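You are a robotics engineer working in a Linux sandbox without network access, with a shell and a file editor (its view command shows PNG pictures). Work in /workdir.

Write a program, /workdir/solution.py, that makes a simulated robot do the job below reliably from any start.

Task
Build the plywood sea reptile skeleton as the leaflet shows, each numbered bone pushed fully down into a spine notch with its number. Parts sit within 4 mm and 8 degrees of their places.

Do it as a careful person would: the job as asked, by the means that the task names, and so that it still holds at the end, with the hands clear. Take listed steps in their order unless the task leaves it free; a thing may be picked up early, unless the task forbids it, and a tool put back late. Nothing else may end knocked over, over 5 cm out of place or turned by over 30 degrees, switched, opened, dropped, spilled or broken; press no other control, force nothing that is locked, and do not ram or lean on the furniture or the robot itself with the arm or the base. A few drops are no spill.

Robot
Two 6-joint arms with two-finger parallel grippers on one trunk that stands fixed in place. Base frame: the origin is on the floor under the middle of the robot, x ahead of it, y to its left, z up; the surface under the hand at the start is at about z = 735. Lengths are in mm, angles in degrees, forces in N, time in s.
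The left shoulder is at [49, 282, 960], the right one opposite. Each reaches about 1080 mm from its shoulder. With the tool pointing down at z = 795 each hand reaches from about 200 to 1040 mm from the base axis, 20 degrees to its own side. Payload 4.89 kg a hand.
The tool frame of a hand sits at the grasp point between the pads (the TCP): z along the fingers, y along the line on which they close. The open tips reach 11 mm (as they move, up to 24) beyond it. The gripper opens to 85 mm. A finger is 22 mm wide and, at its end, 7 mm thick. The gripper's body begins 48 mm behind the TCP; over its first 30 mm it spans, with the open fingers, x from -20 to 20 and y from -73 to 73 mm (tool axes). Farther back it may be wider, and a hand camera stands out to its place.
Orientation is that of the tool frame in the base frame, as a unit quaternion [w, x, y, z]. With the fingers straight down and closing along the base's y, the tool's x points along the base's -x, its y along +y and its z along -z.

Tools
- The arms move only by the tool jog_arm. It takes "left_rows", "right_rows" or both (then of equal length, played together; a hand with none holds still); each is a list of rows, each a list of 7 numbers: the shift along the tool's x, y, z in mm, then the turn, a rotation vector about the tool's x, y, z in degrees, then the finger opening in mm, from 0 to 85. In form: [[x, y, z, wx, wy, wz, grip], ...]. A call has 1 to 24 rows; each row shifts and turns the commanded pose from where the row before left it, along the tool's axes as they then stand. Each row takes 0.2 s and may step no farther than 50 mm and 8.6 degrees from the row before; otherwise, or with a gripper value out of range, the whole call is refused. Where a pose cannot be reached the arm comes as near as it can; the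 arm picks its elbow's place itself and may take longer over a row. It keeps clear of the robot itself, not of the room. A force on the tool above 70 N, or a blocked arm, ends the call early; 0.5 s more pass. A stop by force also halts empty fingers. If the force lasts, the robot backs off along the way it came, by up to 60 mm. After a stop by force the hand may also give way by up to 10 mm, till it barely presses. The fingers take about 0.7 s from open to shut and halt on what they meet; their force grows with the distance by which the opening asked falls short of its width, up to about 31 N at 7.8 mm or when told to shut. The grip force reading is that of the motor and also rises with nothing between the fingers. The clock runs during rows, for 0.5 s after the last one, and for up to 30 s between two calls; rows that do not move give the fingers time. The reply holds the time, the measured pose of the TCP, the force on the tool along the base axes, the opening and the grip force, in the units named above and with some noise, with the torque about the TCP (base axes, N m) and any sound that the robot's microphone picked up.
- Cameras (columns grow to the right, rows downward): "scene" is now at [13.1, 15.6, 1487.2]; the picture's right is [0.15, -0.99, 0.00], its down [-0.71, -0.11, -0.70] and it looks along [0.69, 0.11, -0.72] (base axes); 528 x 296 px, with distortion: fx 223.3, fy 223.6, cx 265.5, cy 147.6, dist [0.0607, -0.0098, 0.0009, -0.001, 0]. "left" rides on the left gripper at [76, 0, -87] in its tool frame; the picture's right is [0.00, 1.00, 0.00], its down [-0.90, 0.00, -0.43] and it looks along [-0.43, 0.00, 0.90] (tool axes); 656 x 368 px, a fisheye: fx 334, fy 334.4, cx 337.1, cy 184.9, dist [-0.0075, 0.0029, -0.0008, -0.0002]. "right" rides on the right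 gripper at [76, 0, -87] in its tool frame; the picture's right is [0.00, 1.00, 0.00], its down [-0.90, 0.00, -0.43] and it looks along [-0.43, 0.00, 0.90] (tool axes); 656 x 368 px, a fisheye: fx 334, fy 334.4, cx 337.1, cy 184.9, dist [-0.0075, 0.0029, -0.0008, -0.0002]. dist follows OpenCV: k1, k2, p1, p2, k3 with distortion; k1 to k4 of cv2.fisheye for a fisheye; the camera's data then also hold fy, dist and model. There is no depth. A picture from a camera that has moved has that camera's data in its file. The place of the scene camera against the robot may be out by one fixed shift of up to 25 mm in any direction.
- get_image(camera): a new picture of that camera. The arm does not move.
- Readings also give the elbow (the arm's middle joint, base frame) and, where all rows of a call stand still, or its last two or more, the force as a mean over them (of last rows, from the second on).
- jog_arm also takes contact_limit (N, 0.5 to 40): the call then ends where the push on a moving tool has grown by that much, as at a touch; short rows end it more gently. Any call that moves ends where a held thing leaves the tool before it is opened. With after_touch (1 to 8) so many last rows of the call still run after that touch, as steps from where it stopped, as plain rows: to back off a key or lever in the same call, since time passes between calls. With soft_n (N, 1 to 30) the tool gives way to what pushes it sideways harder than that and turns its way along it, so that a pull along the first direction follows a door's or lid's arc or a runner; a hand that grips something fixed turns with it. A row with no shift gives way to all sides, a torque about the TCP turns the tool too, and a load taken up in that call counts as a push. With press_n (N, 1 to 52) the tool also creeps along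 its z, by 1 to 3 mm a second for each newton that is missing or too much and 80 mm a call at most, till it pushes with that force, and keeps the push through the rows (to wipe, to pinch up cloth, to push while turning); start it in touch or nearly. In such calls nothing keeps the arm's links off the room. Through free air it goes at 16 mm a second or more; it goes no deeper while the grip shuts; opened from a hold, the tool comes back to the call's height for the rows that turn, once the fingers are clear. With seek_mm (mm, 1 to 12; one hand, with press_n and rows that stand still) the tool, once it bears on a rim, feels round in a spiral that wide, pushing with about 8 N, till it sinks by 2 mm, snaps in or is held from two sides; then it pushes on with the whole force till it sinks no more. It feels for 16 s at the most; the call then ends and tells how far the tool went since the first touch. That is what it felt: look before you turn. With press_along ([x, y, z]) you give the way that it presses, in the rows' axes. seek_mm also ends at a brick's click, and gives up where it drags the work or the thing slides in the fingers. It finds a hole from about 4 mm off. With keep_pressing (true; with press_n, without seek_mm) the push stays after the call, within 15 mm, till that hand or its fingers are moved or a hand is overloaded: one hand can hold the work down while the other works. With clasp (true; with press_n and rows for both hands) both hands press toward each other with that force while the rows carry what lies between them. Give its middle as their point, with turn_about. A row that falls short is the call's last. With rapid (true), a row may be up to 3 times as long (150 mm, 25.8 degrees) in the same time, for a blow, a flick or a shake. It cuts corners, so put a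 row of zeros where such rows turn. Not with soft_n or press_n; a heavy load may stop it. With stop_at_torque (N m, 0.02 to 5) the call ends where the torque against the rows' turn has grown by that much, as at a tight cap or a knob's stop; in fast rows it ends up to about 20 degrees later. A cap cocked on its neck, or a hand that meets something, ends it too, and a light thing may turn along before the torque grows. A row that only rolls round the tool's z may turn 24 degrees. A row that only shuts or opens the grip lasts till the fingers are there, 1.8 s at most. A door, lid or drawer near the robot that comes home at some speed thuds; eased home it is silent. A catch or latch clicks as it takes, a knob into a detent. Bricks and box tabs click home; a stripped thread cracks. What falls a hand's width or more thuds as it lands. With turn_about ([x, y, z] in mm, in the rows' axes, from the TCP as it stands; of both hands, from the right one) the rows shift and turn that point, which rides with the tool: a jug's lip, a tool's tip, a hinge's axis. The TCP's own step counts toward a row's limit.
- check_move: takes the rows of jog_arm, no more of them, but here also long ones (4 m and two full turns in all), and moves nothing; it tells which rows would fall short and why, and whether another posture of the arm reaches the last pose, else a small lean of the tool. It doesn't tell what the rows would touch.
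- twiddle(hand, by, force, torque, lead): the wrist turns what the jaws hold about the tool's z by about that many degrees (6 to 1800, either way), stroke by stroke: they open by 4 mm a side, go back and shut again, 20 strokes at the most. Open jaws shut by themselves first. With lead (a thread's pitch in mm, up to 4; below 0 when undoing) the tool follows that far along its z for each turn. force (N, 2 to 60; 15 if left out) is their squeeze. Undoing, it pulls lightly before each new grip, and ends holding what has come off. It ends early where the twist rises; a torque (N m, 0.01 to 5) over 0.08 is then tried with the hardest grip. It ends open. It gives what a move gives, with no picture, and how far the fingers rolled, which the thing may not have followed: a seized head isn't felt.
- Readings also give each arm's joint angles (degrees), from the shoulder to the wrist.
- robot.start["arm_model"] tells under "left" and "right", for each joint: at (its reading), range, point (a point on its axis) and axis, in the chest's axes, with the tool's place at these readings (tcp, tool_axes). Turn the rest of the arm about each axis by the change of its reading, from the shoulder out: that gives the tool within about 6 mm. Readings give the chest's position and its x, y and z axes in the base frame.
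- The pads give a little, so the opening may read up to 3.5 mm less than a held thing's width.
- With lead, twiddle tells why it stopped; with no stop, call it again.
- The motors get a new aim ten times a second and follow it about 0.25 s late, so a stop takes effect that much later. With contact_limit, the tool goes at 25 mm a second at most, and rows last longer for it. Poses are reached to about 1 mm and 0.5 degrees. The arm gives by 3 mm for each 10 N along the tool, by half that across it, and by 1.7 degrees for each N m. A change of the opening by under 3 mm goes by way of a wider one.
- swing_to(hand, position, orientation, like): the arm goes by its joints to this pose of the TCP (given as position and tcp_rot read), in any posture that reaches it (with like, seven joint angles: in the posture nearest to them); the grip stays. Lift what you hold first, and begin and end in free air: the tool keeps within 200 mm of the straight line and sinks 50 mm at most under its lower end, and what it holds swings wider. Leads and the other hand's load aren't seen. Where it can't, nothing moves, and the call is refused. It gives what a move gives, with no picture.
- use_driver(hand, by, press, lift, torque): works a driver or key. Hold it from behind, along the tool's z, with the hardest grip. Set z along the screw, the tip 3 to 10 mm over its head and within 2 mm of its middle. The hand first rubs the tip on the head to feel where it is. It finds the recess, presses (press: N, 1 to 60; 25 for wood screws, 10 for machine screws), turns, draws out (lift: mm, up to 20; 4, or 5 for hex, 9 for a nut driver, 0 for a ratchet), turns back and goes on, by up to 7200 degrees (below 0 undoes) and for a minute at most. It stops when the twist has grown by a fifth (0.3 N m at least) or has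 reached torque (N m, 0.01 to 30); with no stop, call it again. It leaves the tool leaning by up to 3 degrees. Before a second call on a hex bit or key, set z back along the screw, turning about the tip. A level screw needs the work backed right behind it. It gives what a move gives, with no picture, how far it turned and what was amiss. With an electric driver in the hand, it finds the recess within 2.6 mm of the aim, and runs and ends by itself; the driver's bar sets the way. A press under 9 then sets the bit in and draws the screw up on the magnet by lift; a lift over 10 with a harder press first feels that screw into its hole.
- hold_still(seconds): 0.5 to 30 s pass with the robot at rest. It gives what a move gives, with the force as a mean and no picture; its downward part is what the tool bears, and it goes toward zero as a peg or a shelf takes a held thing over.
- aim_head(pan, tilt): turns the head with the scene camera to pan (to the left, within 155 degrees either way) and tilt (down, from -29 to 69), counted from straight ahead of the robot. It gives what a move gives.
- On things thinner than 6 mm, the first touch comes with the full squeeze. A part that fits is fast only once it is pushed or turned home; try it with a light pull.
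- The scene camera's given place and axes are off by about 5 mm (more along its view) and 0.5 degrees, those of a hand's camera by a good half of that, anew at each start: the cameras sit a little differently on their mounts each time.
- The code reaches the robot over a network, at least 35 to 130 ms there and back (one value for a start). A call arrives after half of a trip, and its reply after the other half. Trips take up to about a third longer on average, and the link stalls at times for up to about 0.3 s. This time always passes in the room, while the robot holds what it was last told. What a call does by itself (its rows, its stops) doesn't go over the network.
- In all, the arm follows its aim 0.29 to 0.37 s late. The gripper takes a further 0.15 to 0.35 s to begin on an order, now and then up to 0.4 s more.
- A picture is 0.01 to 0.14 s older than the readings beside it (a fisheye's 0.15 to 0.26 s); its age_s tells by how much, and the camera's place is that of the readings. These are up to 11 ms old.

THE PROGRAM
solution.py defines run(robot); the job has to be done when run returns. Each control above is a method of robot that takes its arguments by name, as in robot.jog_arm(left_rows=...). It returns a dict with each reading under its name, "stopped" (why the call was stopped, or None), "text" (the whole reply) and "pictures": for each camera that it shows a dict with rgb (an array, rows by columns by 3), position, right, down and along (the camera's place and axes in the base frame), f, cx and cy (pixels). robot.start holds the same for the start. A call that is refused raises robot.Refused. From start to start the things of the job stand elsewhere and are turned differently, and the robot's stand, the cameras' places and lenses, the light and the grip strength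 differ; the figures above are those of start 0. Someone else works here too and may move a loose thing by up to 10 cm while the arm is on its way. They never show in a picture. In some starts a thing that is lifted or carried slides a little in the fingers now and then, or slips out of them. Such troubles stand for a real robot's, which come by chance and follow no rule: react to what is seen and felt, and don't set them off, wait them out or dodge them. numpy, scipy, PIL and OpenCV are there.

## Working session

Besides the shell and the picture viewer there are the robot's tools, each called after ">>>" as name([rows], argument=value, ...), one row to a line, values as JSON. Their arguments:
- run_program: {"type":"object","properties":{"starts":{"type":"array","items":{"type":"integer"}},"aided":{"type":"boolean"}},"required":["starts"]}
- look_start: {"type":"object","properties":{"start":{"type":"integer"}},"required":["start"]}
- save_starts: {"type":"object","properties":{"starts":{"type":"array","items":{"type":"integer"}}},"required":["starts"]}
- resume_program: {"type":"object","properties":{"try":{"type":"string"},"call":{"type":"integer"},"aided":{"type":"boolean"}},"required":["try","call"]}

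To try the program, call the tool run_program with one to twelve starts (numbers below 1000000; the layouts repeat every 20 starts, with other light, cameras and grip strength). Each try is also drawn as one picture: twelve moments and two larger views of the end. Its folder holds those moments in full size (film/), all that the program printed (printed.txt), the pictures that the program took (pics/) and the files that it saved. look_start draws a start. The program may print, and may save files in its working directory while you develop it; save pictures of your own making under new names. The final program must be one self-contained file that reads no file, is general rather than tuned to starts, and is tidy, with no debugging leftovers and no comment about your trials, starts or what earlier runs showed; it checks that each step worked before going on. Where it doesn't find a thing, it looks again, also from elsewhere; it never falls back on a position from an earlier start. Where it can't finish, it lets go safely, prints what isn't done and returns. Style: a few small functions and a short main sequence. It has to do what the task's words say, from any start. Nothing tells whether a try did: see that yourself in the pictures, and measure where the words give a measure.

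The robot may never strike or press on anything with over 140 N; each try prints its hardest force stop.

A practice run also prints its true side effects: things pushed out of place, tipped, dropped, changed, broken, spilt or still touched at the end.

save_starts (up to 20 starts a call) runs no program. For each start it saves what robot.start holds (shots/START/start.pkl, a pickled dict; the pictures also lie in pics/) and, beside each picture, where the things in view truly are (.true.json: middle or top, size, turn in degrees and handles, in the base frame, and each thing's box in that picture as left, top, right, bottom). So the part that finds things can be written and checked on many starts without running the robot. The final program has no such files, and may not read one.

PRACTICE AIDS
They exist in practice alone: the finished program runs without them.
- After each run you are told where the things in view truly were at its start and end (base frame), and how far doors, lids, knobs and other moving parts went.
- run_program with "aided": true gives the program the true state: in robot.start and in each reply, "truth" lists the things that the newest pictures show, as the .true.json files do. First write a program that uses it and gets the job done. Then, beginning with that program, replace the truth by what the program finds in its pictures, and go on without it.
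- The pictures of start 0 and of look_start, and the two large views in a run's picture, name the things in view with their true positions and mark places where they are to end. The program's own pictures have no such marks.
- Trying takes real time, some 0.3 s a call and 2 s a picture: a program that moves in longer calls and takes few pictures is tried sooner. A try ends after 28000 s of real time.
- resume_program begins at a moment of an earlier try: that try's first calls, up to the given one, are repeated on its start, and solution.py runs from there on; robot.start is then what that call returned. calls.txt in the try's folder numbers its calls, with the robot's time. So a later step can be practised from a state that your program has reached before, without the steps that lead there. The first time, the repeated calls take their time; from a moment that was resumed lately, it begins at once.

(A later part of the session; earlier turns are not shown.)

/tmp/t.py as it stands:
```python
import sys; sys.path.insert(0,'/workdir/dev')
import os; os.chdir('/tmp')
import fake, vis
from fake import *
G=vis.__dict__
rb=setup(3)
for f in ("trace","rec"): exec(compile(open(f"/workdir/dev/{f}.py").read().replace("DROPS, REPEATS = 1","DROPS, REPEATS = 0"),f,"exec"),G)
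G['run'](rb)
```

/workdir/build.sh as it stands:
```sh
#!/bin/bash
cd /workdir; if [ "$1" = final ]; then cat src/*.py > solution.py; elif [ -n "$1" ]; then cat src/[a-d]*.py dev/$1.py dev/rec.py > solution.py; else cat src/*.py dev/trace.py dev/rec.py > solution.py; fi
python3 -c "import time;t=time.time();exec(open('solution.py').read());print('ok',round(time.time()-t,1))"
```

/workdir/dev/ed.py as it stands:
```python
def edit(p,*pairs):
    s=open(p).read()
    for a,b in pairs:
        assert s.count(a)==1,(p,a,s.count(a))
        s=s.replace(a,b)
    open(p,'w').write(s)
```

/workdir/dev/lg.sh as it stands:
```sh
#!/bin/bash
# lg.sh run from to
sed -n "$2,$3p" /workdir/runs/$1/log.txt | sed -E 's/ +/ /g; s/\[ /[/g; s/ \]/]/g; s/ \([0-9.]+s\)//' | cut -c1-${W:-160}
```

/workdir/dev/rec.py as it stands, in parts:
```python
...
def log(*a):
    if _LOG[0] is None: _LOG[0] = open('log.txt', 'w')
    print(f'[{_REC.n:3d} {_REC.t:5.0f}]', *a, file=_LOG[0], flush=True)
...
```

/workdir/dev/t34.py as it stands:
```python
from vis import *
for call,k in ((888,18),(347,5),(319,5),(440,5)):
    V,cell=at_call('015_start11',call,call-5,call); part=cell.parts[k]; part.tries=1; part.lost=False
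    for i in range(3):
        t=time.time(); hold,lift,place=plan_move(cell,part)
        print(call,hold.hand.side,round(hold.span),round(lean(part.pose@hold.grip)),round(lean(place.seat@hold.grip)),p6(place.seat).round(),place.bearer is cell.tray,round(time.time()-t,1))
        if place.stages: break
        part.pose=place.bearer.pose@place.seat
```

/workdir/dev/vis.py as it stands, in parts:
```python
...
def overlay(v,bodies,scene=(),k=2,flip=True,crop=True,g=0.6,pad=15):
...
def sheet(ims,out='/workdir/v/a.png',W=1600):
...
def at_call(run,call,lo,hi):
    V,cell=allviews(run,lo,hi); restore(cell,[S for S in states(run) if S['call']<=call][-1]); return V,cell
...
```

```bash
cd /workdir; ./py dev/t34.py | cut -c1-100; ./build.sh;  ./py /tmp/t.py; grep -A14 "hook" /tmp/log.txt | cut -c1-150 | head -22; rm /tmp/states.pkl
```

```text
888 right 64 15 15 [ -58.  193.    6.   42. -101. -101.] True 36.1
888 left 64 60 30 [-86. 130.   0.   0.   0.   0.] True 9.4
888 left 12 0 0 [200.   0.  75.   0.   0.   0.] False 0.7
347 right 9 30 30 [ -75.  -12.    2.   -0. -127.  127.] True 28.9
347 left 14 45 45 [-22.   0.  26.   0.   0.  90.] False 5.6
319 right 9 0 0 [ -75.  -12.    2.   -0. -127.  127.] True 21.4
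319 left 14 45 45 [-22.   0.  26.   0.   0.  90.] False 5.3
440 right 9 15 15 [-75. -12.   2.  90.   0.   0.] True 23.3
440 right 14 30 60 [-22.   0.  26.  -0.  -0. -90.] False 5.0
ok 0.8
The skeleton is built.
[513   623]      hook tilt 32.0 gap 2.00 depth -8.00 x 0.0
[514   624]      hook tilt 32.0 gap 2.00 depth -2.70 x 0.0
[514   624]     creep True to 4.0: off [-0.  0.  4.] F [0, 0, 0] (0.0s)
[515   625]      hook tilt 32.0 gap 2.00 depth -0.20 x 0.0
[516   626]      hook tilt 32.0 gap 2.00 depth 1.30 x 0.0
[516   626]     creep True to 0.0: off [ 0.  0. -0.] F [0, 0, 0] (0.0s)
[517   627]      hook tilt 32.0 gap -0.60 depth 1.40 x -0.0
[518   628]      hook tilt 22.0 gap -1.50 depth 2.30 x -0.0
[519   630]      hook tilt 12.0 gap -2.30 depth 3.20 x 0.0
[520   631]      hook tilt 5.0 gap -1.50 depth 4.00 x -0.0
[521   632]      hook tilt 0.0 gap 0.40 depth 4.50 x 0.0
[522   632]    fit spine v2 0.70 d[0. 0. 0. 0. 0. 0.] offseat [0. 0. 0. 0. 0. 0.] (0.0s)
[522   632]    fit skull v2 0.70 d[ 0.  0.  0. -0. -0.  0.] slid [ 0.  0.  0. -0. -0.  0.] (0.0s)
[522   632]   insert True attempt 0 off [ 0.   0.2  9.5  0.   0.  -0. ] watchers 2 (0.1s)
[524   634]    fit spine v2 0.70 d[0. 0. 0. 0. 0. 0.] offseat [0. 0. 0. 0. 0. 0.] (0.0s)
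[524   634]    fit skull v2 0.70 d[ 0.  0.  0. -0. -0.  0.] slid [ 0.  0.  0. -0. -0.  0.] (0.0s)
[525   635]      hook tilt 32.0 gap 2.00 depth -8.00 x 0.0
[526   636]      hook tilt 32.0 gap 2.00 depth -2.70 x 0.0
[526   636]     creep True to 4.0: off [0. 0. 4.] F [0, 0, 0] (0.0s)
[527   637]      hook tilt 32.0 gap 2.00 depth -0.20 x -0.0
[528   638]      hook tilt 32.0 gap 2.00 depth 1.30 x -0.0
[528   638]     creep True to 0.0: off [ 0. -0.  0.] F [0, 0, 0] (0.0s)
```

>>> run_program(starts=[11,22,5,28,32,18,39], aided=true)

```text
start 11: the program ran to its end; ended at 1754 s after 1282 calls; force stops 0; side effects: sk skull is still touched; picture: runs/016_start11/film.png
truly, at the start (base frame, mm): dark plinth middle [535.0, 116.0, 756.0], turned -141.0 degrees; forked stand middle [741.0, 319.0, 795.0], turned -90.0 degrees; forked stand middle [741.0, 404.0, 795.0], turned -90.0 degrees; long spine middle [741.0, 25.0, 788.0], turned -90.0 degrees; neck bone middle [491.0, -280.0, 765.0], turned -90.0 degrees; neck bone middle [491.0, 405.0, 765.0], turned -90.0 degrees; neck bone middle [551.0, 310.0, 765.0], turned -90.0 degrees; flipper pair middle [676.0, 359.0, 778.0], turned -90.0 degrees; flipper pair middle [611.0, 360.0, 778.0], turned -90.0 degrees; smallest rib middle [551.0, -370.0, 775.0], turned -90.0 degrees; smallest rib middle [551.0, 405.0, 775.0], turned -90.0 degrees; small rib middle [616.0, -270.0, 779.0], turned -90.0 degrees; small rib middle [681.0, -366.0, 779.0], turned -90.0 degrees; large rib middle [616.0, -365.0, 784.0], turned -90.0 degrees; large rib middle [741.0, -261.0, 784.0], turned -90.0 degrees; largest rib middle [681.0, -256.0, 788.0], turned -90.0 degrees
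truly, at the end (base frame, mm): dark plinth middle [527.0, 20.0, 756.0], turned -90.0 degrees; forked stand middle [528.0, -35.0, 808.0], turned -180.0 degrees; forked stand middle [527.0, 75.0, 808.0], turned -180.0 degrees; long spine middle [527.0, 26.0, 888.0], turned -90.0 degrees; neck bone middle [527.0, 136.0, 885.0], turned -4.0 degrees; neck bone middle [526.0, 184.0, 906.0], turned 2.0 degrees; neck bone middle [527.0, 160.0, 896.0], turned -180.0 degrees; flipper pair middle [527.0, 110.0, 865.0], turned -180.0 degrees; flipper pair middle [527.0, -70.0, 859.0], turned -180.0 degrees; smallest rib middle [527.0, 86.0, 865.0], turned 0.0 degrees; smallest rib middle [528.0, -46.0, 864.0], turned -179.0 degrees; small rib middle [527.0, 64.0, 862.0], turned 0.0 degrees; small rib middle [527.0, -24.0, 861.0], turned 1.0 degrees; large rib middle [527.0, -2.0, 858.0], turned 0.0 degrees; large rib middle [527.0, 42.0, 858.0], turned 0.0 degrees; largest rib middle [527.0, 20.0, 854.0], turned 0.0 degrees
Trouble: the rib 3 slipped out of the right hand
Trouble: the neck bone slipped out of the left hand
Trouble: the skull does not go in
Trouble: the skull slipped out of the left hand
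ABORTED by the dev time limit

start 22: the program ran to its end; ended at 1751 s after 1198 calls; force stops 0; side effects: sk skull is still touched; picture: runs/016_start22/film.png
truly, at the start (base frame, mm): dark plinth middle [517.0, -41.0, 756.0], turned -152.0 degrees; forked stand middle [737.0, 345.0, 795.0], turned -90.0 degrees; forked stand middle [737.0, 430.0, 795.0], turned -90.0 degrees; long spine middle [737.0, 51.0, 788.0], turned -90.0 degrees; neck bone middle [486.0, -255.0, 765.0], turned -90.0 degrees; neck bone middle [487.0, 430.0, 765.0], turned -90.0 degrees; neck bone middle [547.0, 335.0, 765.0], turned -90.0 degrees; flipper pair middle [672.0, 385.0, 778.0], turned -90.0 degrees; flipper pair middle [607.0, 385.0, 778.0], turned -90.0 degrees; smallest rib middle [546.0, -345.0, 775.0], turned -90.0 degrees; smallest rib middle [547.0, 430.0, 775.0], turned -90.0 degrees; small rib middle [611.0, -245.0, 779.0], turned -90.0 degrees; small rib middle [676.0, -340.0, 779.0], turned -90.0 degrees; large rib middle [611.0, -340.0, 784.0], turned -90.0 degrees; large rib middle [736.0, -235.0, 784.0], turned -90.0 degrees; largest rib middle [676.0, -230.0, 788.0], turned -90.0 degrees
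truly, at the end (base frame, mm): dark plinth middle [524.0, 45.0, 756.0], turned -90.0 degrees; forked stand middle [524.0, -10.0, 808.0], turned 180.0 degrees; forked stand middle [525.0, 100.0, 808.0], turned 180.0 degrees; long spine middle [525.0, 51.0, 888.0], turned -91.0 degrees; neck bone middle [526.0, 161.0, 885.0], turned -1.0 degrees; neck bone middle [526.0, 209.0, 906.0], turned 179.0 degrees; neck bone middle [526.0, 185.0, 896.0], turned 179.0 degrees; flipper pair middle [526.0, 135.0, 865.0], turned 179.0 degrees; flipper pair middle [524.0, -45.0, 859.0], turned 180.0 degrees; smallest rib middle [525.0, 111.0, 865.0], turned -1.0 degrees; smallest rib middle [524.0, -21.0, 864.0], turned 179.0 degrees; small rib middle [525.0, 89.0, 862.0], turned -1.0 degrees; small rib middle [524.0, 1.0, 861.0], turned -1.0 degrees; large rib middle [524.0, 23.0, 858.0], turned -1.0 degrees; large rib middle [525.0, 67.0, 858.0], turned 0.0 degrees; largest rib middle [524.0, 45.0, 854.0], turned -1.0 degrees
Trouble: the rib 4 slipped out of the right hand
Trouble: the tail bone slipped out of the left hand
Trouble: the skull does not go in
ABORTED by the dev time limit

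start 5: the program ran to its end; ended at 1415 s after 1000 calls; force stops 0; side effects: none; picture: runs/016_start5/film.png
truly, at the start (base frame, mm): dark plinth middle [460.0, 38.0, 753.0], turned -61.0 degrees; forked stand middle [807.0, 250.0, 795.0], turned -90.0 degrees; forked stand middle [807.0, 335.0, 795.0], turned -90.0 degrees; long spine middle [807.0, -44.0, 788.0], turned -90.0 degrees; neck bone middle [558.0, -350.0, 765.0], turned -90.0 degrees; neck bone middle [557.0, 335.0, 765.0], turned -90.0 degrees; neck bone middle [617.0, 240.0, 765.0], turned -90.0 degrees; flipper pair middle [742.0, 290.0, 778.0], turned -90.0 degrees; flipper pair middle [677.0, 290.0, 778.0], turned -90.0 degrees; smallest rib middle [618.0, -440.0, 775.0], turned -90.0 degrees; smallest rib middle [617.0, 335.0, 775.0], turned -90.0 degrees; small rib middle [683.0, -340.0, 779.0], turned -90.0 degrees; small rib middle [748.0, -435.0, 779.0], turned -90.0 degrees; large rib middle [683.0, -435.0, 784.0], turned -90.0 degrees; large rib middle [808.0, -330.0, 784.0], turned -90.0 degrees; largest rib middle [748.0, -325.0, 788.0], turned -90.0 degrees
truly, at the end (base frame, mm): dark plinth middle [594.0, -50.0, 756.0], turned -90.0 degrees; forked stand middle [594.0, -105.0, 808.0], turned -180.0 degrees; forked stand middle [594.0, 5.0, 808.0], turned -180.0 degrees; long spine middle [594.0, -44.0, 888.0], turned -90.0 degrees; neck bone middle [594.0, 66.0, 885.0], turned 0.0 degrees; neck bone middle [593.0, 114.0, 906.0], turned -179.0 degrees; neck bone middle [593.0, 90.0, 896.0], turned -179.0 degrees; flipper pair middle [594.0, 40.0, 865.0], turned -180.0 degrees; flipper pair middle [595.0, -140.0, 859.0], turned -180.0 degrees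; smallest rib middle [594.0, 16.0, 865.0], turned 0.0 degrees; smallest rib middle [595.0, -116.0, 864.0], turned -180.0 degrees; small rib middle [594.0, -6.0, 862.0], turned 1.0 degrees; small rib middle [594.0, -94.0, 861.0], turned 0.0 degrees; large rib middle [594.0, -72.0, 858.0], turned 0.0 degrees; large rib middle [594.0, -28.0, 858.0], turned 0.0 degrees; largest rib middle [594.0, -50.0, 854.0], turned 0.0 degrees
Trouble: the stand slipped out of the left hand
Trouble: the stand slipped out of the left hand
The skeleton is built.

start 28: the program ran to its end; ended at 1753 s after 1176 calls; force stops 0; side effects: none; picture: runs/016_start28/film.png
truly, at the start (base frame, mm): dark plinth middle [678.0, 174.0, 756.0], turned -103.0 degrees; forked stand middle [905.0, 400.0, 795.0], turned -90.0 degrees; forked stand middle [905.0, 485.0, 795.0], turned -90.0 degrees; long spine middle [905.0, 106.0, 788.0], turned -90.0 degrees; neck bone middle [655.0, -200.0, 765.0], turned -90.0 degrees; neck bone middle [655.0, 485.0, 765.0], turned -90.0 degrees; neck bone middle [715.0, 390.0, 765.0], turned -90.0 degrees; flipper pair middle [840.0, 440.0, 778.0], turned -90.0 degrees; flipper pair middle [775.0, 440.0, 778.0], turned -90.0 degrees; smallest rib middle [715.0, -290.0, 775.0], turned -90.0 degrees; smallest rib middle [715.0, 485.0, 775.0], turned -90.0 degrees; small rib middle [780.0, -190.0, 779.0], turned -90.0 degrees; small rib middle [845.0, -285.0, 779.0], turned -90.0 degrees; large rib middle [780.0, -285.0, 784.0], turned -90.0 degrees; large rib middle [905.0, -180.0, 784.0], turned -90.0 degrees; largest rib middle [845.0, -175.0, 788.0], turned -90.0 degrees
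truly, at the end (base frame, mm): dark plinth middle [692.0, 100.0, 756.0], turned -91.0 degrees; forked stand middle [692.0, 45.0, 808.0], turned 179.0 degrees; forked stand middle [693.0, 155.0, 808.0], turned 179.0 degrees; long spine middle [692.0, 93.0, 888.0], turned 89.0 degrees; neck bone middle [691.0, -17.0, 885.0], turned -1.0 degrees; neck bone middle [690.0, -64.0, 906.0], turned 179.0 degrees; neck bone middle [691.0, -40.0, 896.0], turned 180.0 degrees; flipper pair middle [693.0, 190.0, 859.0], turned 179.0 degrees; flipper pair middle [691.0, 9.0, 865.0], turned 179.0 degrees; smallest rib middle [693.0, 165.0, 864.0], turned -1.0 degrees; smallest rib middle [692.0, 33.0, 865.0], turned 179.0 degrees; small rib middle [780.0, -274.0, 769.0], turned 90.0 degrees; small rib middle [693.0, 143.0, 861.0], turned 0.0 degrees; large rib middle [692.0, 77.0, 858.0], turned 0.0 degrees; large rib middle [693.0, 122.0, 858.0], turned -1.0 degrees; largest rib middle [693.0, 99.0, 854.0], turned -1.0 degrees
Trouble: the skull is nowhere to be seen
Trouble: the skull is nowhere to be seen
Trouble: the rib 4 slipped out of the right hand
Trouble: the rib 4 is nowhere to be seen
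Trouble: no hand can get at the rib 4
Trouble: no hand can get at the rib 4
Trouble: no hand can get at the rib 4
Trouble: no hand can get at the rib 4
ABORTED by the dev time limit

start 32: the program ran to its end; ended at 1166 s after 812 calls; force stops 0; side effects: none; picture: runs/016_start32/film.png
truly, at the start (base frame, mm): dark plinth middle [566.0, 74.0, 756.0], turned -21.0 degrees; forked stand middle [757.0, 349.0, 795.0], turned -90.0 degrees; forked stand middle [758.0, 434.0, 795.0], turned -90.0 degrees; long spine middle [757.0, 55.0, 788.0], turned -90.0 degrees; neck bone middle [506.0, -250.0, 765.0], turned -90.0 degrees; neck bone middle [508.0, 435.0, 765.0], turned -90.0 degrees; neck bone middle [567.0, 339.0, 765.0], turned -90.0 degrees; flipper pair middle [692.0, 389.0, 778.0], turned -90.0 degrees; flipper pair middle [627.0, 389.0, 778.0], turned -90.0 degrees; smallest rib middle [565.0, -341.0, 775.0], turned -90.0 degrees; smallest rib middle [568.0, 434.0, 775.0], turned -90.0 degrees; small rib middle [631.0, -241.0, 779.0], turned -90.0 degrees; small rib middle [695.0, -336.0, 779.0], turned -90.0 degrees; large rib middle [630.0, -336.0, 784.0], turned -90.0 degrees; large rib middle [756.0, -231.0, 784.0], turned -90.0 degrees; largest rib middle [696.0, -226.0, 788.0], turned -90.0 degrees
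truly, at the end (base frame, mm): dark plinth middle [544.0, 50.0, 756.0], turned -90.0 degrees; forked stand middle [544.0, -5.0, 808.0], turned -180.0 degrees; forked stand middle [544.0, 105.0, 808.0], turned -180.0 degrees; long spine middle [544.0, 56.0, 888.0], turned -90.0 degrees; neck bone middle [544.0, 166.0, 885.0], turned 0.0 degrees; neck bone middle [543.0, 214.0, 906.0], turned 179.0 degrees; neck bone middle [544.0, 190.0, 896.0], turned 177.0 degrees; flipper pair middle [544.0, 140.0, 865.0], turned -180.0 degrees; flipper pair middle [544.0, -40.0, 859.0], turned -180.0 degrees; smallest rib middle [544.0, 116.0, 865.0], turned 0.0 degrees; smallest rib middle [544.0, -16.0, 864.0], turned -180.0 degrees; small rib middle [544.0, 94.0, 862.0], turned 0.0 degrees; small rib middle [544.0, 6.0, 861.0], turned 0.0 degrees; large rib middle [544.0, 28.0, 858.0], turned 0.0 degrees; large rib middle [544.0, 72.0, 858.0], turned 2.0 degrees; largest rib middle [544.0, 50.0, 854.0], turned 0.0 degrees
Trouble: the rib 4 slipped out of the right hand
Trouble: no hand can get at the skull
Trouble: no hand can get at the skull
Trouble: no hand can get at the skull
Trouble: no hand can get at the skull
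Trouble: no hand can get at the skull
Trouble: no hand can get at the skull
Trouble: no hand can get at the skull
Trouble: no hand can get at the skull
Trouble: no hand can get at the skull
Not in place: skull

start 18: the program ran to its end; ended at 1211 s after 947 calls; force stops 0; side effects: none; picture: runs/016_start18/film.png
truly, at the start (base frame, mm): dark plinth middle [678.0, 35.0, 756.0], turned 75.0 degrees; forked stand middle [786.0, 299.0, 795.0], turned -90.0 degrees; forked stand middle [787.0, 384.0, 795.0], turned -90.0 degrees; long spine middle [786.0, 5.0, 788.0], turned -90.0 degrees; neck bone middle [536.0, -301.0, 765.0], turned -90.0 degrees; neck bone middle [537.0, 384.0, 765.0], turned -90.0 degrees; neck bone middle [596.0, 289.0, 765.0], turned -90.0 degrees; flipper pair middle [721.0, 339.0, 778.0], turned -90.0 degrees; flipper pair middle [656.0, 339.0, 778.0], turned -90.0 degrees; smallest rib middle [596.0, -391.0, 775.0], turned -90.0 degrees; smallest rib middle [597.0, 384.0, 775.0], turned -90.0 degrees; small rib middle [661.0, -291.0, 779.0], turned -90.0 degrees; small rib middle [726.0, -386.0, 779.0], turned -90.0 degrees; large rib middle [661.0, -386.0, 784.0], turned -90.0 degrees; large rib middle [786.0, -281.0, 784.0], turned -90.0 degrees; largest rib middle [726.0, -276.0, 788.0], turned -90.0 degrees
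truly, at the end (base frame, mm): dark plinth middle [574.0, 0.0, 756.0], turned 90.0 degrees; forked stand middle [574.0, -55.0, 808.0], turned -180.0 degrees; forked stand middle [574.0, 55.0, 808.0], turned -180.0 degrees; long spine middle [574.0, 6.0, 888.0], turned -90.0 degrees; neck bone middle [574.0, 116.0, 885.0], turned 0.0 degrees; neck bone middle [574.0, 164.0, 906.0], turned -180.0 degrees; neck bone middle [574.0, 140.0, 896.0], turned -180.0 degrees; flipper pair middle [574.0, -90.0, 859.0], turned -180.0 degrees; flipper pair middle [574.0, 90.0, 865.0], turned 180.0 degrees; smallest rib middle [574.0, 66.0, 865.0], turned 0.0 degrees; smallest rib middle [574.0, -66.0, 864.0], turned 180.0 degrees; small rib middle [574.0, 44.0, 862.0], turned 0.0 degrees; small rib middle [574.0, -44.0, 861.0], turned 0.0 degrees; large rib middle [574.0, -22.0, 858.0], turned 0.0 degrees; large rib middle [574.0, 22.0, 858.0], turned 0.0 degrees; largest rib middle [574.0, 0.0, 854.0], turned 0.0 degrees
Trouble: the flipper pair slipped out of the left hand
The skeleton is built.

start 39: the program ran to its end; ended at 1246 s after 998 calls; force stops 0; side effects: none; picture: runs/016_start39/film.png
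truly, at the start (base frame, mm): dark plinth middle [415.0, 253.0, 756.0], turned -177.0 degrees; forked stand middle [700.0, 388.0, 795.0], turned -87.0 degrees; forked stand middle [696.0, 473.0, 795.0], turned -87.0 degrees; long spine middle [716.0, 94.0, 788.0], turned -87.0 degrees; neck bone middle [482.0, -224.0, 765.0], turned -87.0 degrees; neck bone middle [446.0, 460.0, 765.0], turned -87.0 degrees; neck bone middle [511.0, 368.0, 765.0], turned -87.0 degrees; flipper pair middle [633.0, 425.0, 778.0], turned -87.0 degrees; flipper pair middle [568.0, 421.0, 778.0], turned -87.0 degrees; smallest rib middle [547.0, -311.0, 775.0], turned -87.0 degrees; smallest rib middle [506.0, 463.0, 775.0], turned -87.0 degrees; small rib middle [607.0, -208.0, 779.0], turned -87.0 degrees; small rib middle [677.0, -299.0, 779.0], turned -87.0 degrees; large rib middle [612.0, -303.0, 784.0], turned -87.0 degrees; large rib middle [731.0, -191.0, 784.0], turned -87.0 degrees; largest rib middle [671.0, -189.0, 788.0], turned -87.0 degrees
truly, at the end (base frame, mm): dark plinth middle [505.0, 78.0, 756.0], turned -87.0 degrees; forked stand middle [508.0, 23.0, 808.0], turned -177.0 degrees; forked stand middle [502.0, 133.0, 808.0], turned -177.0 degrees; long spine middle [504.0, 84.0, 888.0], turned -87.0 degrees; neck bone middle [498.0, 194.0, 885.0], turned 2.0 degrees; neck bone middle [496.0, 242.0, 906.0], turned -177.0 degrees; neck bone middle [497.0, 218.0, 896.0], turned -177.0 degrees; flipper pair middle [500.0, 168.0, 865.0], turned -177.0 degrees; flipper pair middle [509.0, -12.0, 859.0], turned -177.0 degrees; smallest rib middle [501.0, 144.0, 865.0], turned 3.0 degrees; smallest rib middle [508.0, 12.0, 864.0], turned -177.0 degrees; small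 rib middle [502.0, 122.0, 862.0], turned 3.0 degrees; small rib middle [507.0, 34.0, 861.0], turned 3.0 degrees; large rib middle [506.0, 56.0, 858.0], turned 3.0 degrees; large rib middle [504.0, 100.0, 858.0], turned 3.0 degrees; largest rib middle [505.0, 78.0, 854.0], turned 3.0 degrees
Trouble: the tail bone slipped out of the left hand
The skeleton is built.
```

```bash
cd /workdir
for s in 11 22 5 28 32 18 39; do echo "== $s $(grep -B0 'insert' runs/016_start$s/log.txt | awk '/PLAN/{next}1' | tail -n +19 | grep -oE 'insert (True|False) attempt [0-9]' | awk '{printf "%s%s ", substr($2,1,1), $4}')"; done; dev/lg.sh 016_start22 '/hook/' '$' | grep -E "hook|insert|fit spine" | head -42 | cut -c1-130
```

```text
== 11 T0 T0 T0 T0 T0 T0 T0 T0 T0 F0 T1 F2 F3 F4 F0 F1 F2 F3 F4 F5 F6 F7 
== 22 T0 T0 T0 T0 T0 T0 T0 T0 T0 F1 F2 F3 F4 F0 F1 F2 F3 F4 F5 F6 F7 
== 5 T0 T0 T0 T0 T0 T0 T0 T0 F0 F1 T2 F3 T4 F0 T1 
== 28 T0 T0 T0 T0 T0 T0 T0 
== 32 T0 T0 T0 T0 T0 T0 T0 T0 
== 18 T0 T0 T0 T0 T0 T0 T0 T0 T0 T1 T2 T3 F4 T0 
== 39 T0 T0 T0 T0 T0 T0 T0 T0 T0 T1 T2 F3 T4 F0 T1 
```

```bash
cd /workdir; grep -c hook runs/016_start*/log.txt; grep -A70 "PLAN skull #18 try 2" runs/016_start18/log.txt | sed -E 's/ +/ /g' | cut -c1-150 | tail -62 | head -48
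```

```text
runs/016_start11/log.txt:131
runs/016_start18/log.txt:59
runs/016_start22/log.txt:0
runs/016_start28/log.txt:0
runs/016_start32/log.txt:0
runs/016_start39/log.txt:73
runs/016_start5/log.txt:0
[813 1066] hook tilt 31.8 gap 1.40 depth -7.33 x -0.6
[814 1067] hook tilt 31.8 gap 2.60 depth -2.73 x 0.2
[814 1067] creep True to 4.0: off [0.5 0.2 4.08] F [-0.1, -0.3, -0.3] (0.0s)
[815 1068] hook tilt 32.2 gap 2.29 depth -0.15 x 0.1
[816 1069] hook tilt 32.4 gap 2.20 depth 1.50 x -0.0
[816 1069] creep True to 0.0: off [ 0.4 0.1 -0.32] F [0.1, 1.1, -1.3] (0.0s)
[817 1070] hook tilt 31.7 gap -2.05 depth 1.60 x 0.3
[818 1071] hook tilt 21.8 gap -1.41 depth 1.82 x -0.5
[819 1073] hook tilt 11.9 gap -2.54 depth 3.08 x -0.1
[820 1074] hook tilt 5.1 gap -1.60 depth 4.55 x 0.3
[821 1075] hook tilt 0.3 gap 0.33 depth 4.31 x 0.2
[824 1076] fit spine v2 0.72 d[ 0.1 0.06 -0.01 0.03 -0.09 -0.06] offseat [ 0.01 0.52 -0.41 -0.38 -0.13 -0.28] (0.5s)
[824 1076] fit skull v2 0.70 d[ 0.1 -0.14 0.04 -0.2 0.35 0.11] slid [-1.53 -0.14 -0.65 -0.61 1.54 0.68] (0.1s)
[824 1076] insert True attempt 0 off [ 0.09 -0.06 9.63 0.14 0.74 0.54] watchers 2 (0.7s)
[828 1079] fit spine v2 0.73 d[-0.03 0.14 0.08 -0.11 0.06 -0.05] offseat [-0.01 0.66 -0.33 -0.49 -0.07 -0.33] (0.6s)
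[828 1079] fit skull v2 0.71 d[ 0.08 0.02 -0. 0.22 -0.43 0.03] slid [-1.44 -0.12 -0.66 -0.39 1.12 0.71] (0.1s)
[829 1082] hook tilt 31.9 gap 1.99 depth -9.20 x -0.9
[830 1083] hook tilt 31.9 gap 2.06 depth -2.00 x 0.1
[830 1083] creep True to 4.0: off [ 0.01 -0.03 3.33] F [-0.3, 0.2, -0.7] (0.0s)
[831 1084] hook tilt 31.9 gap 2.06 depth -0.00 x -0.1
[832 1085] hook tilt 31.9 gap 2.06 depth 1.09 x -0.1
[832 1085] creep True to 0.0: off [0.01 0.07 0.23] F [-0.7, -0.3, -0.3] (0.0s)
[833 1086] hook tilt 31.9 gap -1.25 depth 1.59 x 0.6
[834 1087] hook tilt 22.2 gap -1.03 depth 2.35 x -0.3
[835 1089] hook tilt 11.7 gap -2.24 depth 3.88 x 0.1
[836 1090] hook tilt 5.2 gap -1.93 depth 3.61 x -0.1
[837 1091] hook tilt -0.1 gap 0.14 depth 4.15 x -0.6
[840 1092] fit spine v2 0.72 d[-0.12 -0. -0.16 0.13 -0.09 0.04] offseat [-0.13 0.66 -0.49 -0.36 -0.16 -0.29] (0.6s)
[840 1092] fit skull v2 0.70 d[-0.1 0.01 -0.01 0.09 0.38 0.03] slid [-1.54 -0.11 -0.67 -0.3 1.49 0.74] (0.1s)
[840 1092] insert True attempt 1 off [-0.45 0.12 9.88 -0.08 0.73 0.02] watchers 2 (0.8s)
[844 1095] fit spine v2 0.72 d[-0.12 0.21 0.29 -0.08 0.1 -0.03] offseat [-0.25 0.88 -0.2 -0.44 -0.07 -0.32] (0.5s)
[844 1095] fit skull v2 0.69 d[-0.01 0.04 -0.07 0.11 -0.04 -0.04] slid [-1.55 -0.07 -0.73 -0.19 1.45 0.7 ] (0.1s)
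[845 1098] hook tilt 31.9 gap 1.62 depth -8.89 x -0.3
[846 1098] hook tilt 32.1 gap 2.02 depth -2.35 x 0.8
[846 1098] creep True to 4.0: off [0.06 0.78 3.63] F [0.2, -1.2, -0.3] (0.0s)
[847 1099] hook tilt 32.1 gap 2.02 depth -2.35 x 0.7
[847 1099] creep True to 4.0: off [0.06 0.68 3.63] F [-0.2, 0.0, 0.7] (0.0s)
[848 1100] hook tilt 32.1 gap 1.73 depth -3.45 x -0.2
[848 1100] creep True to 4.0: off [-0.24 -0.22 4.73] F [0.8, -0.3, -0.1] (0.0s)
[849 1101] hook tilt 32.1 gap 1.72 depth 0.55 x 0.8
[850 1102] hook tilt 32.1 gap 1.73 depth 1.95 x 0.4
[850 1102] creep True to 0.0: off [-0.24 0.58 -0.67] F [0.1, 0.1, 0.2] (0.0s)
[851 1103] hook tilt 31.9 gap -0.49 depth 0.90 x -0.2
[852 1105] hook tilt 21.8 gap -0.93 depth 2.33 x -0.1
[853 1106] hook tilt 12.2 gap -2.53 depth 2.75 x 0.8
[854 1108] hook tilt 5.0 gap -2.08 depth 4.31 x -1.0
[855 1109] hook tilt 0.1 gap 0.67 depth 4.36 x 0.3
[858 1110] fit spine v2 0.71 d[ 0.22 -0.31 -0.33 -0.19 -0.13 -0.02] offseat [-0.03 0.56 -0.53 -0.63 -0.19 -0.34] (0.6s)
```

```bash
cd /workdir; cat > dev/t39.py <<'E'
import re,sys,glob
for d in sys.argv[1:]:
    rows=[]
    for l in open(f'/workdir/runs/{d}/log.txt'):
        m=re.search(r'hook tilt (\S+) gap (\S+) depth (\S+)',l)
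        if m: rows.append([float(x) for x in m.groups()])
        m=re.search(r'insert (\w+) attempt (\d) off \[(.*?)\]',l)
        if m and rows:
            print(d[4:],m[1][0],m[2],f'{rows[-6][0]:+.0f}',' '.join(f'{g:+.1f}/{p:.1f}' for t,g,p in rows[-6:]),'|',' '.join(m[3].split()[1:4])); rows=[]
E
python3 dev/t39.py 016_start11 016_start18 016_start39
```

```text
start11 F 0 +32 +1.3/1.7 +0.0/1.6 -0.7/3.1 -2.8/2.4 -1.7/3.7 -0.2/5.1 | -0.5 14.1 0.17
start11 T 1 -32 +1.9/2.1 -0.8/1.6 -0.8/1.6 -2.7/3.3 -1.9/4.8 +0.7/4.9 | -0.05 9.29 0.28
start11 F 2 +32 +1.9/0.9 -0.7/1.6 -0.8/2.0 -2.4/3.2 -2.0/4.3 +0.0/4.5 | -0.87 14.12 0.63
start11 F 3 -32 +2.4/1.4 -0.1/1.5 -1.3/1.8 -2.7/3.1 -1.3/4.1 -0.8/5.1 | -0.17 14.36 -0.14
start11 F 4 +32 +1.9/1.1 -0.4/1.4 -1.3/1.6 -2.1/3.5 -2.0/3.8 -0.9/4.7 | -1.15 13.98 0.54
start11 F 0 +32 +1.7/1.6 -0.5/1.5 -2.1/2.8 -2.7/2.7 -1.9/3.6 +0.9/4.4 | -0.88 14.14 0.12
start11 F 1 -32 +1.6/1.5 +0.9/1.4 -3.0/2.2 -2.0/3.5 -1.9/4.3 +0.3/4.4 | -0.32 14.08 0.38
start11 F 2 +32 +1.1/1.6 -0.5/1.7 -1.2/2.5 -1.6/2.9 -1.1/4.4 -1.3/4.3 | -0.8 14.02 0.84
start11 F 3 -32 +3.0/2.1 -1.3/1.5 -0.6/1.8 -2.4/2.9 -1.8/4.4 +0.1/3.9 | -0.47 14.4 -0.31
start11 F 4 +32 +1.3/0.9 +0.5/2.0 -1.6/3.1 -2.0/2.5 -1.4/3.8 -1.4/4.7 | -0.99 13.71 1.01
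start11 F 5 -32 +2.8/0.5 -0.6/1.2 -2.0/2.2 -2.3/4.0 -1.9/3.6 +0.5/4.1 | -0.26 14.09 0.26
start11 F 6 +32 +2.0/1.3 +0.3/1.0 -2.2/2.5 -2.0/2.7 -2.1/3.6 -0.4/4.7 | -1.01 14.34 0.62
start11 F 7 -32 +1.6/1.7 -0.2/1.8 -1.8/1.5 -1.8/3.4 -1.2/4.0 -0.0/5.0 | 2.78 13.94 -0.81
start18 T 0 +32 +2.2/1.5 -2.0/1.6 -1.4/1.8 -2.5/3.1 -1.6/4.5 +0.3/4.3 | -0.06 9.63 0.14
start18 T 1 +32 +2.1/1.1 -1.2/1.6 -1.0/2.4 -2.2/3.9 -1.9/3.6 +0.1/4.2 | 0.12 9.88 -0.08
start18 T 2 +32 +1.7/1.9 -0.5/0.9 -0.9/2.3 -2.5/2.8 -2.1/4.3 +0.7/4.4 | -0.21 9.77 0.44
start18 T 3 +32 +1.0/1.5 +0.3/1.3 -1.8/2.8 -2.0/2.8 -1.6/3.2 +1.1/5.5 | -0.02 8.55 0.28
start18 F 4 +32 +1.4/1.6 -0.6/1.5 -1.3/2.2 -1.9/2.9 -2.0/4.3 -1.1/4.6 | -0.58 13.78 0.89
start18 T 0 +32 +2.3/1.3 -0.3/1.4 -2.3/2.5 -2.4/2.7 -0.8/4.2 +0.7/4.2 | -0.48 0.86 0.49
start39 T 0 +32 +2.1/1.5 +0.2/2.5 -2.2/1.0 -2.0/4.3 -1.2/3.9 +0.3/4.2 | 0.03 9.8 -0.08
start39 T 1 +32 +1.2/0.9 +0.1/1.7 -1.3/2.7 -2.9/2.6 -2.0/5.3 -0.1/4.8 | -0.07 9.05 -0.35
start39 T 2 +32 +2.7/1.5 -1.6/1.9 -1.5/2.3 -2.2/3.9 -1.6/3.1 +0.1/4.0 | -0.11 9.7 0.03
start39 F 3 +32 +2.0/2.5 -0.4/1.4 -1.4/3.6 -1.6/2.2 -2.1/4.4 +0.5/4.2 | -0.6 13.81 0.65
start39 T 4 +32 +2.5/2.3 -1.3/1.1 -1.8/2.6 -2.3/3.2 -1.5/3.5 -0.2/4.2 | 0.21 9.07 0.2
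start39 F 0 +32 +2.1/1.9 -0.5/0.5 -1.7/3.0 -1.8/1.9 -2.4/4.2 -0.1/5.1 | -0.3 13.77 0.01
start39 T 1 +32 +1.9/0.9 -0.4/1.1 -2.3/2.3 -2.1/3.7 -0.2/3.5 +1.3/3.8 | -0.1 0.75 -0.58
```

```bash
cd /workdir; for s in 11 22 5; do grep -B2 -E "insert .* attempt" runs/016_start$s/log.txt | grep -v '^--' | tail -n +55 | sed -E 's/ +/ /g; s/\[ /[/g; s/ \([0-9.]+s\)//; s/fit (spine|skull) v2 //; s/d\[[^]]*\]//; s/watchers 2//; s/^\[[0-9 ]*\]//' | paste - - - | cut -c1-200 | head -8; echo; done
```

```text
 0.75  offseat [-3.19 0.74 0.25 -1.56 1.64 -0.01]	 0.68  slid [0.45 0.19 -0.8 0.48 -0.71 0.39]	 insert False attempt 0 off [0.42 -0.5 14.1 0.17 -1.78 -0.13] 
 0.75  offseat [0.36 0.8 -1.77 -1.75 -0.34 -0.13]	 0.71  slid [0.29 0.03 -0.58 -0.43 -0.52 0.39]	 insert True attempt 1 off [-0.08 -0.05 9.29 0.28 -0.01 -0.01] 
 0.75  offseat [-4.13 0.72 0.02 -1.6 1.4 0.18]	 0.70  slid [0.39 -0.11 -0.7 -0.86 -0.6 0.42]	 insert False attempt 2 off [1.04 -0.87 14.12 0.63 -2.28 -0.28] 
 0.75  offseat [-4.19 0.67 0.31 -1.18 1.83 -0.04]	 0.73  slid [0.65 -0.14 -1.21 -0.98 -0.9 0.5 ]	 insert False attempt 3 off [1.24 -0.17 14.36 -0.14 -2.7 0.39] 
 0.76  offseat [-2.43 0.51 0.44 -1.81 1.79 0.38]	 0.72  slid [0.39 -0.36 -0.8 -1.57 -0.55 0.6 ]	 insert False attempt 4 off [-1.99 -1.15 13.98 0.54 -1.81 -0.51] 
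 0.74  offseat [-3.24 0.45 0. -1.72 1.43 0.41]	 0.74  slid [0.37 -0.34 -0.79 -1.57 -0.61 0.55]	 insert False attempt 0 off [0.75 -0.88 14.14 0.12 -1.56 -0.22] 
 0.75  offseat [-2.14 0.53 -0.16 -1.62 1.32 0.32]	 0.74  slid [0.51 -0.33 -1. -1.49 -0.71 0.61]	 insert False attempt 1 off [-0.59 -0.32 14.08 0.38 -1.66 -0.25] 
 0.75  offseat [-1.74 0.4 -0.24 -2.17 1.16 0.54]	 0.73  slid [0.45 -0.35 -0.97 -1.55 -0.65 0.58]	 insert False attempt 2 off [-0.57 -0.8 14.02 0.84 -1.63 -0.48] 

 0.63  offseat [-2.33 0.65 1.6 -0.8 1.83 -0.39]	 0.73  slid [0.23 0.55 -0.34 0.77 -0.41 -0.33]	 insert False attempt 1 off [0.27 -0.26 13.86 0.32 -2.15 0.21] 
 0.63  offseat [-3.25 0.5 1.07 -0.91 1.38 -0.49]	 0.68  slid [0.68 0.79 -0.84 1.8 -0.66 -0.41]	 insert False attempt 2 off [0.87 0.1 13.83 1.12 -1.62 0.14] 
 0.64  offseat [-1.21 0.6 1.26 -0.62 1.63 -0.55]	 0.69  slid [0.47 0.82 -0.62 2.01 -0.55 -0.34]	 insert False attempt 3 off [-0.57 -0.02 13.91 0. -2.02 0.16] 
 0.63  offseat [-2.88 0.74 1.56 -0.64 1.84 -0.53]	 0.71  slid [0.31 0.79 -0.5 1.93 -0.41 -0.34]	 insert False attempt 4 off [0.05 0.11 13.89 -0.52 -2.13 -0.37] 
 0.63  offseat [-1.72 0.81 1.71 -0.82 1.83 -0.56]	 0.72  slid [0.12 0.78 -0.31 1.87 -0.31 -0.34]	 insert False attempt 0 off [-0.13 0.17 13.8 0.08 -1.95 -0.32] 
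 0.63  offseat [-0.65 1.05 1.06 -0.8 1.19 -0.81]	 0.71  slid [0.01 0.82 -0.25 2. -0.17 -0.34]	 insert False attempt 1 off [-0.31 0.26 4.74 0.73 -1.12 0.35] 
 0.63  offseat [-3.98 0.76 1.71 -0.82 2.05 -0.65]	 0.71  slid [0.34 0.8 -0.52 1.9 -0.42 -0.35]	 insert False attempt 2 off [0.61 -0.38 14.1 0.17 -2.78 0.21] 
 0.63  offseat [-3.3 0.78 1.89 -1.22 2.07 -0.44]	 0.72  slid [0.05 0.81 -0.27 1.94 -0.06 -0.32]	 insert False attempt 3 off [0.3 -0.35 14.13 0.1 -2.09 0.01] 

 0.62  offseat [-3.19 0.52 0.84 -0.3 1.66 -0.16]	 0.74  slid [-0.34 -0.38 -0.11 -0.17 -0.54 0.29]	 insert False attempt 1 off [0.39 0.48 13.8 -0.39 -1.94 0.2 ] 
 0.61  offseat [0.15 0.68 -0.47 -0.77 -0.17 -0.07]	 0.73  slid [-0.41 -0.52 -0.25 -0.28 -0.33 0.46]	 insert True attempt 2 off [-0.34 -0.4 8.73 0.49 0.03 -0.2 ] 
 0.62  offseat [-3.88 0.46 1.38 -0.54 1.81 0.1 ]	 0.75  slid [-0.53 -0.47 -0.33 -0.19 -0.17 0.42]	 insert False attempt 3 off [0.72 -0.02 13.59 0.34 -1.79 -0.42] 
 0.62  offseat [0.01 0.32 -0.74 -0.77 -0.14 0.06]	 0.72  slid [-0.35 -0.43 -0.28 -0.25 -0.55 0.33]	 insert True attempt 4 off [-0.24 0.07 10.11 -0.01 -0.14 0.01] 
 0.63  offseat [-2.76 0.35 1. -0.53 1.61 0.12]	 0.74  slid [-0.52 -0.4 -0.35 -0.11 -0.18 0.33]	 insert False attempt 0 off [-0.26 0.12 13.74 -0.1 -1.53 -0.04] 
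 0.62  offseat [-0.76 -0.08 -1.31 -0.61 -0.02 -0.04]	 0.73  slid [-0.58 -0.16 -0.37 0.48 -0.07 0.15]	 insert True attempt 1 off [0.46 0.7 1.7 -0. -0.21 -0.05] 
```

```bash
cd /workdir; grep -E "surveyed|PLAN skull|LOCATE|located|cloud|skull\?|FORCED|TROUB|PLAN rib 4|rib 4\?" runs/016_start28/log.txt | sed -E 's/ +/ /g; s/\[ /[/g; s/ d\[[^]]*\]//' | cut -c1-170 | awk '/\?/{printf "%s ", $6; next}{print}' | head -50; echo; grep -E "surveyed|PLAN skull|regrip" runs/016_start32/log.txt | head -4 | sed -E 's/ +/ /g'
```

```text
[80 107] cloud 26842 from 26 views about [749.87 99.84 755.31] (16.7s)
0.36 0.37 0.37 0.41 0.37 0.38 [80 107] surveyed tray [904.87 99.79 743.99 -0.02 0.12 -0.02] leaflet [92.12 50.8 -10.87 0.16 0.07 11.13] plinth False [677.81 173.71 743.67 -0.22 0.29 -103.24] skull Tru
[80 107] LOCATE skull near [628.3 265.82 743.8 ]
[114 178] cloud 3229 from 11 views about [628.3 265.82 789.99] (5.2s)
0.33 0.33 0.32 0.24 0.39 0.33 [187 277] cloud 21547 from 24 views about [749.87 99.84 765.31] (20.2s)
0.36 0.37 0.41 0.43 0.35 0.43 [200 318] cloud 22425 from 4 views about [951.9 -29.18 789.99] (2.3s)
0.29 0.36 0.29 0.30 0.32 0.30 [200 318] TROUBLE in locate : the skull is nowhere to be seen
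[200 318] LOCATE skull near [951.9 -29.18 747.07]
[213 342] cloud 21840 from 4 views about [951.9 -29.18 789.99] (2.1s)
0.32 0.32 0.41 0.37 0.32 0.34 [286 441] cloud 21487 from 24 views about [749.87 99.84 765.31] (21.4s)
0.40 0.38 0.37 0.39 0.37 0.40 [306 495] cloud 18362 from 6 views about [957.95 303.63 789.99] (3.3s)
0.29 0.33 0.31 0.31 0.35 0.32 [306 495] TROUBLE in locate : the skull is nowhere to be seen
[610 881] PLAN rib 4 #9 try 1 at [779.86 -190.16 787.34 0.08 0.11 89.98]
[624 903] FORCED DROP rib 4 at [757.9 -106.78 993.19]
[626 908] TROUBLE in travel : the rib 4 slipped out of the right hand
[647 933] LOCATE rib 4 near [758.52 -107.46 946.57]
[678 976] cloud 20233 from 10 views about [758.52 -107.46 839.99] (22.8s)
0.32 0.37 0.34 0.38 0.37 0.33 [752 1102] cloud 24746 from 24 views about [749.87 99.84 765.31] (31.4s)
v24 v24 v24 v24 v24 v24 0.42 0.41 0.41 0.43 0.39 0.42 [772 1163] cloud 34572 from 6 views about [945.3 258.61 789.99] (4.6s)
v6 v6 v6 v6 v6 v6 0.39 0.45 0.34 0.33 0.33 0.35 [772 1163] TROUBLE in locate : the rib 4 is nowhere to be seen
[772 1163] LOCATE rib 4 near [961.78 226.56 760.79]
[788 1201] cloud 35306 from 5 views about [961.78 226.56 789.99] (3.9s)
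v5 v5 v5 v5 v5 v5 0.40 0.32 0.30 0.37 0.47 0.41 [861 1306] cloud 23504 from 24 views about [749.87 99.84 765.31] (22.6s)
v24 v24 v24 v24 v24 v24 0.38 0.40 0.36 0.38 0.38 0.37 [861 1306] located [949.72 236.46 756.82 59.86 -108.88 97.05] (50.3s)
[861 1306] PLAN rib 4 #9 try 2 at [949.72 236.46 756.82 59.86 -108.88 97.05]
[861 1306] TROUBLE in plan_move : no hand can get at the rib 4
[861 1306] PLAN rib 4 #9 try 3 at [949.72 236.46 756.82 59.86 -108.88 97.05]
[861 1306] TROUBLE in plan_move : no hand can get at the rib 4
[861 1306] PLAN rib 4 #9 try 4 at [949.72 236.46 756.82 59.86 -108.88 97.05]
[861 1306] TROUBLE in plan_move : no hand can get at the rib 4
[861 1306] PLAN rib 4 #9 try 5 at [949.72 236.46 756.82 59.86 -108.88 97.05]
[861 1306] TROUBLE in plan_move : no hand can get at the rib 4
[861 1306] PLAN rib 4 #10 try 1 at [844.83 -285.18 787.24 0.08 0.11 89.98]
[1160 1721] LOCATE skull near [1016.26 117.39 814.61]
[1175 1745] cloud 25577 from 4 views about [1016.26 117.39 789.99] (2.2s)
0.34 0.34 0.39 0.30 0.42 0.40 
[ 80 107] surveyed tray [756.51 49.11 743.9 0. 0.07 -0.14] leaflet [ 82.5 52.5 -10.08 0.37 -0.27 -0.41] plinth False [565.61 74.31 743.6 0.27 0.06 -21.22] skull False [859.78 321.71 775.79 -6.44 122.24 12.06] (45.0s)
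[455 612] regrip places 48 1 (5.2s)
[455 612] regrip places 46 2 (25.9s)
[480 672] regrip places 48 1 (5.8s)
```

```bash
cd /workdir; cat > dev/t40.py <<'E'
from vis import *
ims=[]
for s in (28,32):
    V,cell=at_call(f'016_start{s}',80,0,80); ks=sorted(V)
    Lf=cell.fixtures[-1]
    for k in ks[:2]: ims.append(overlay(V[k],[Lf,cell.skull] if s==32 else [Lf],k=1,crop=False,g=0.8))
sheet(ims,W=1312)
E
./py dev/t40.py
```

```text
(no output)
```

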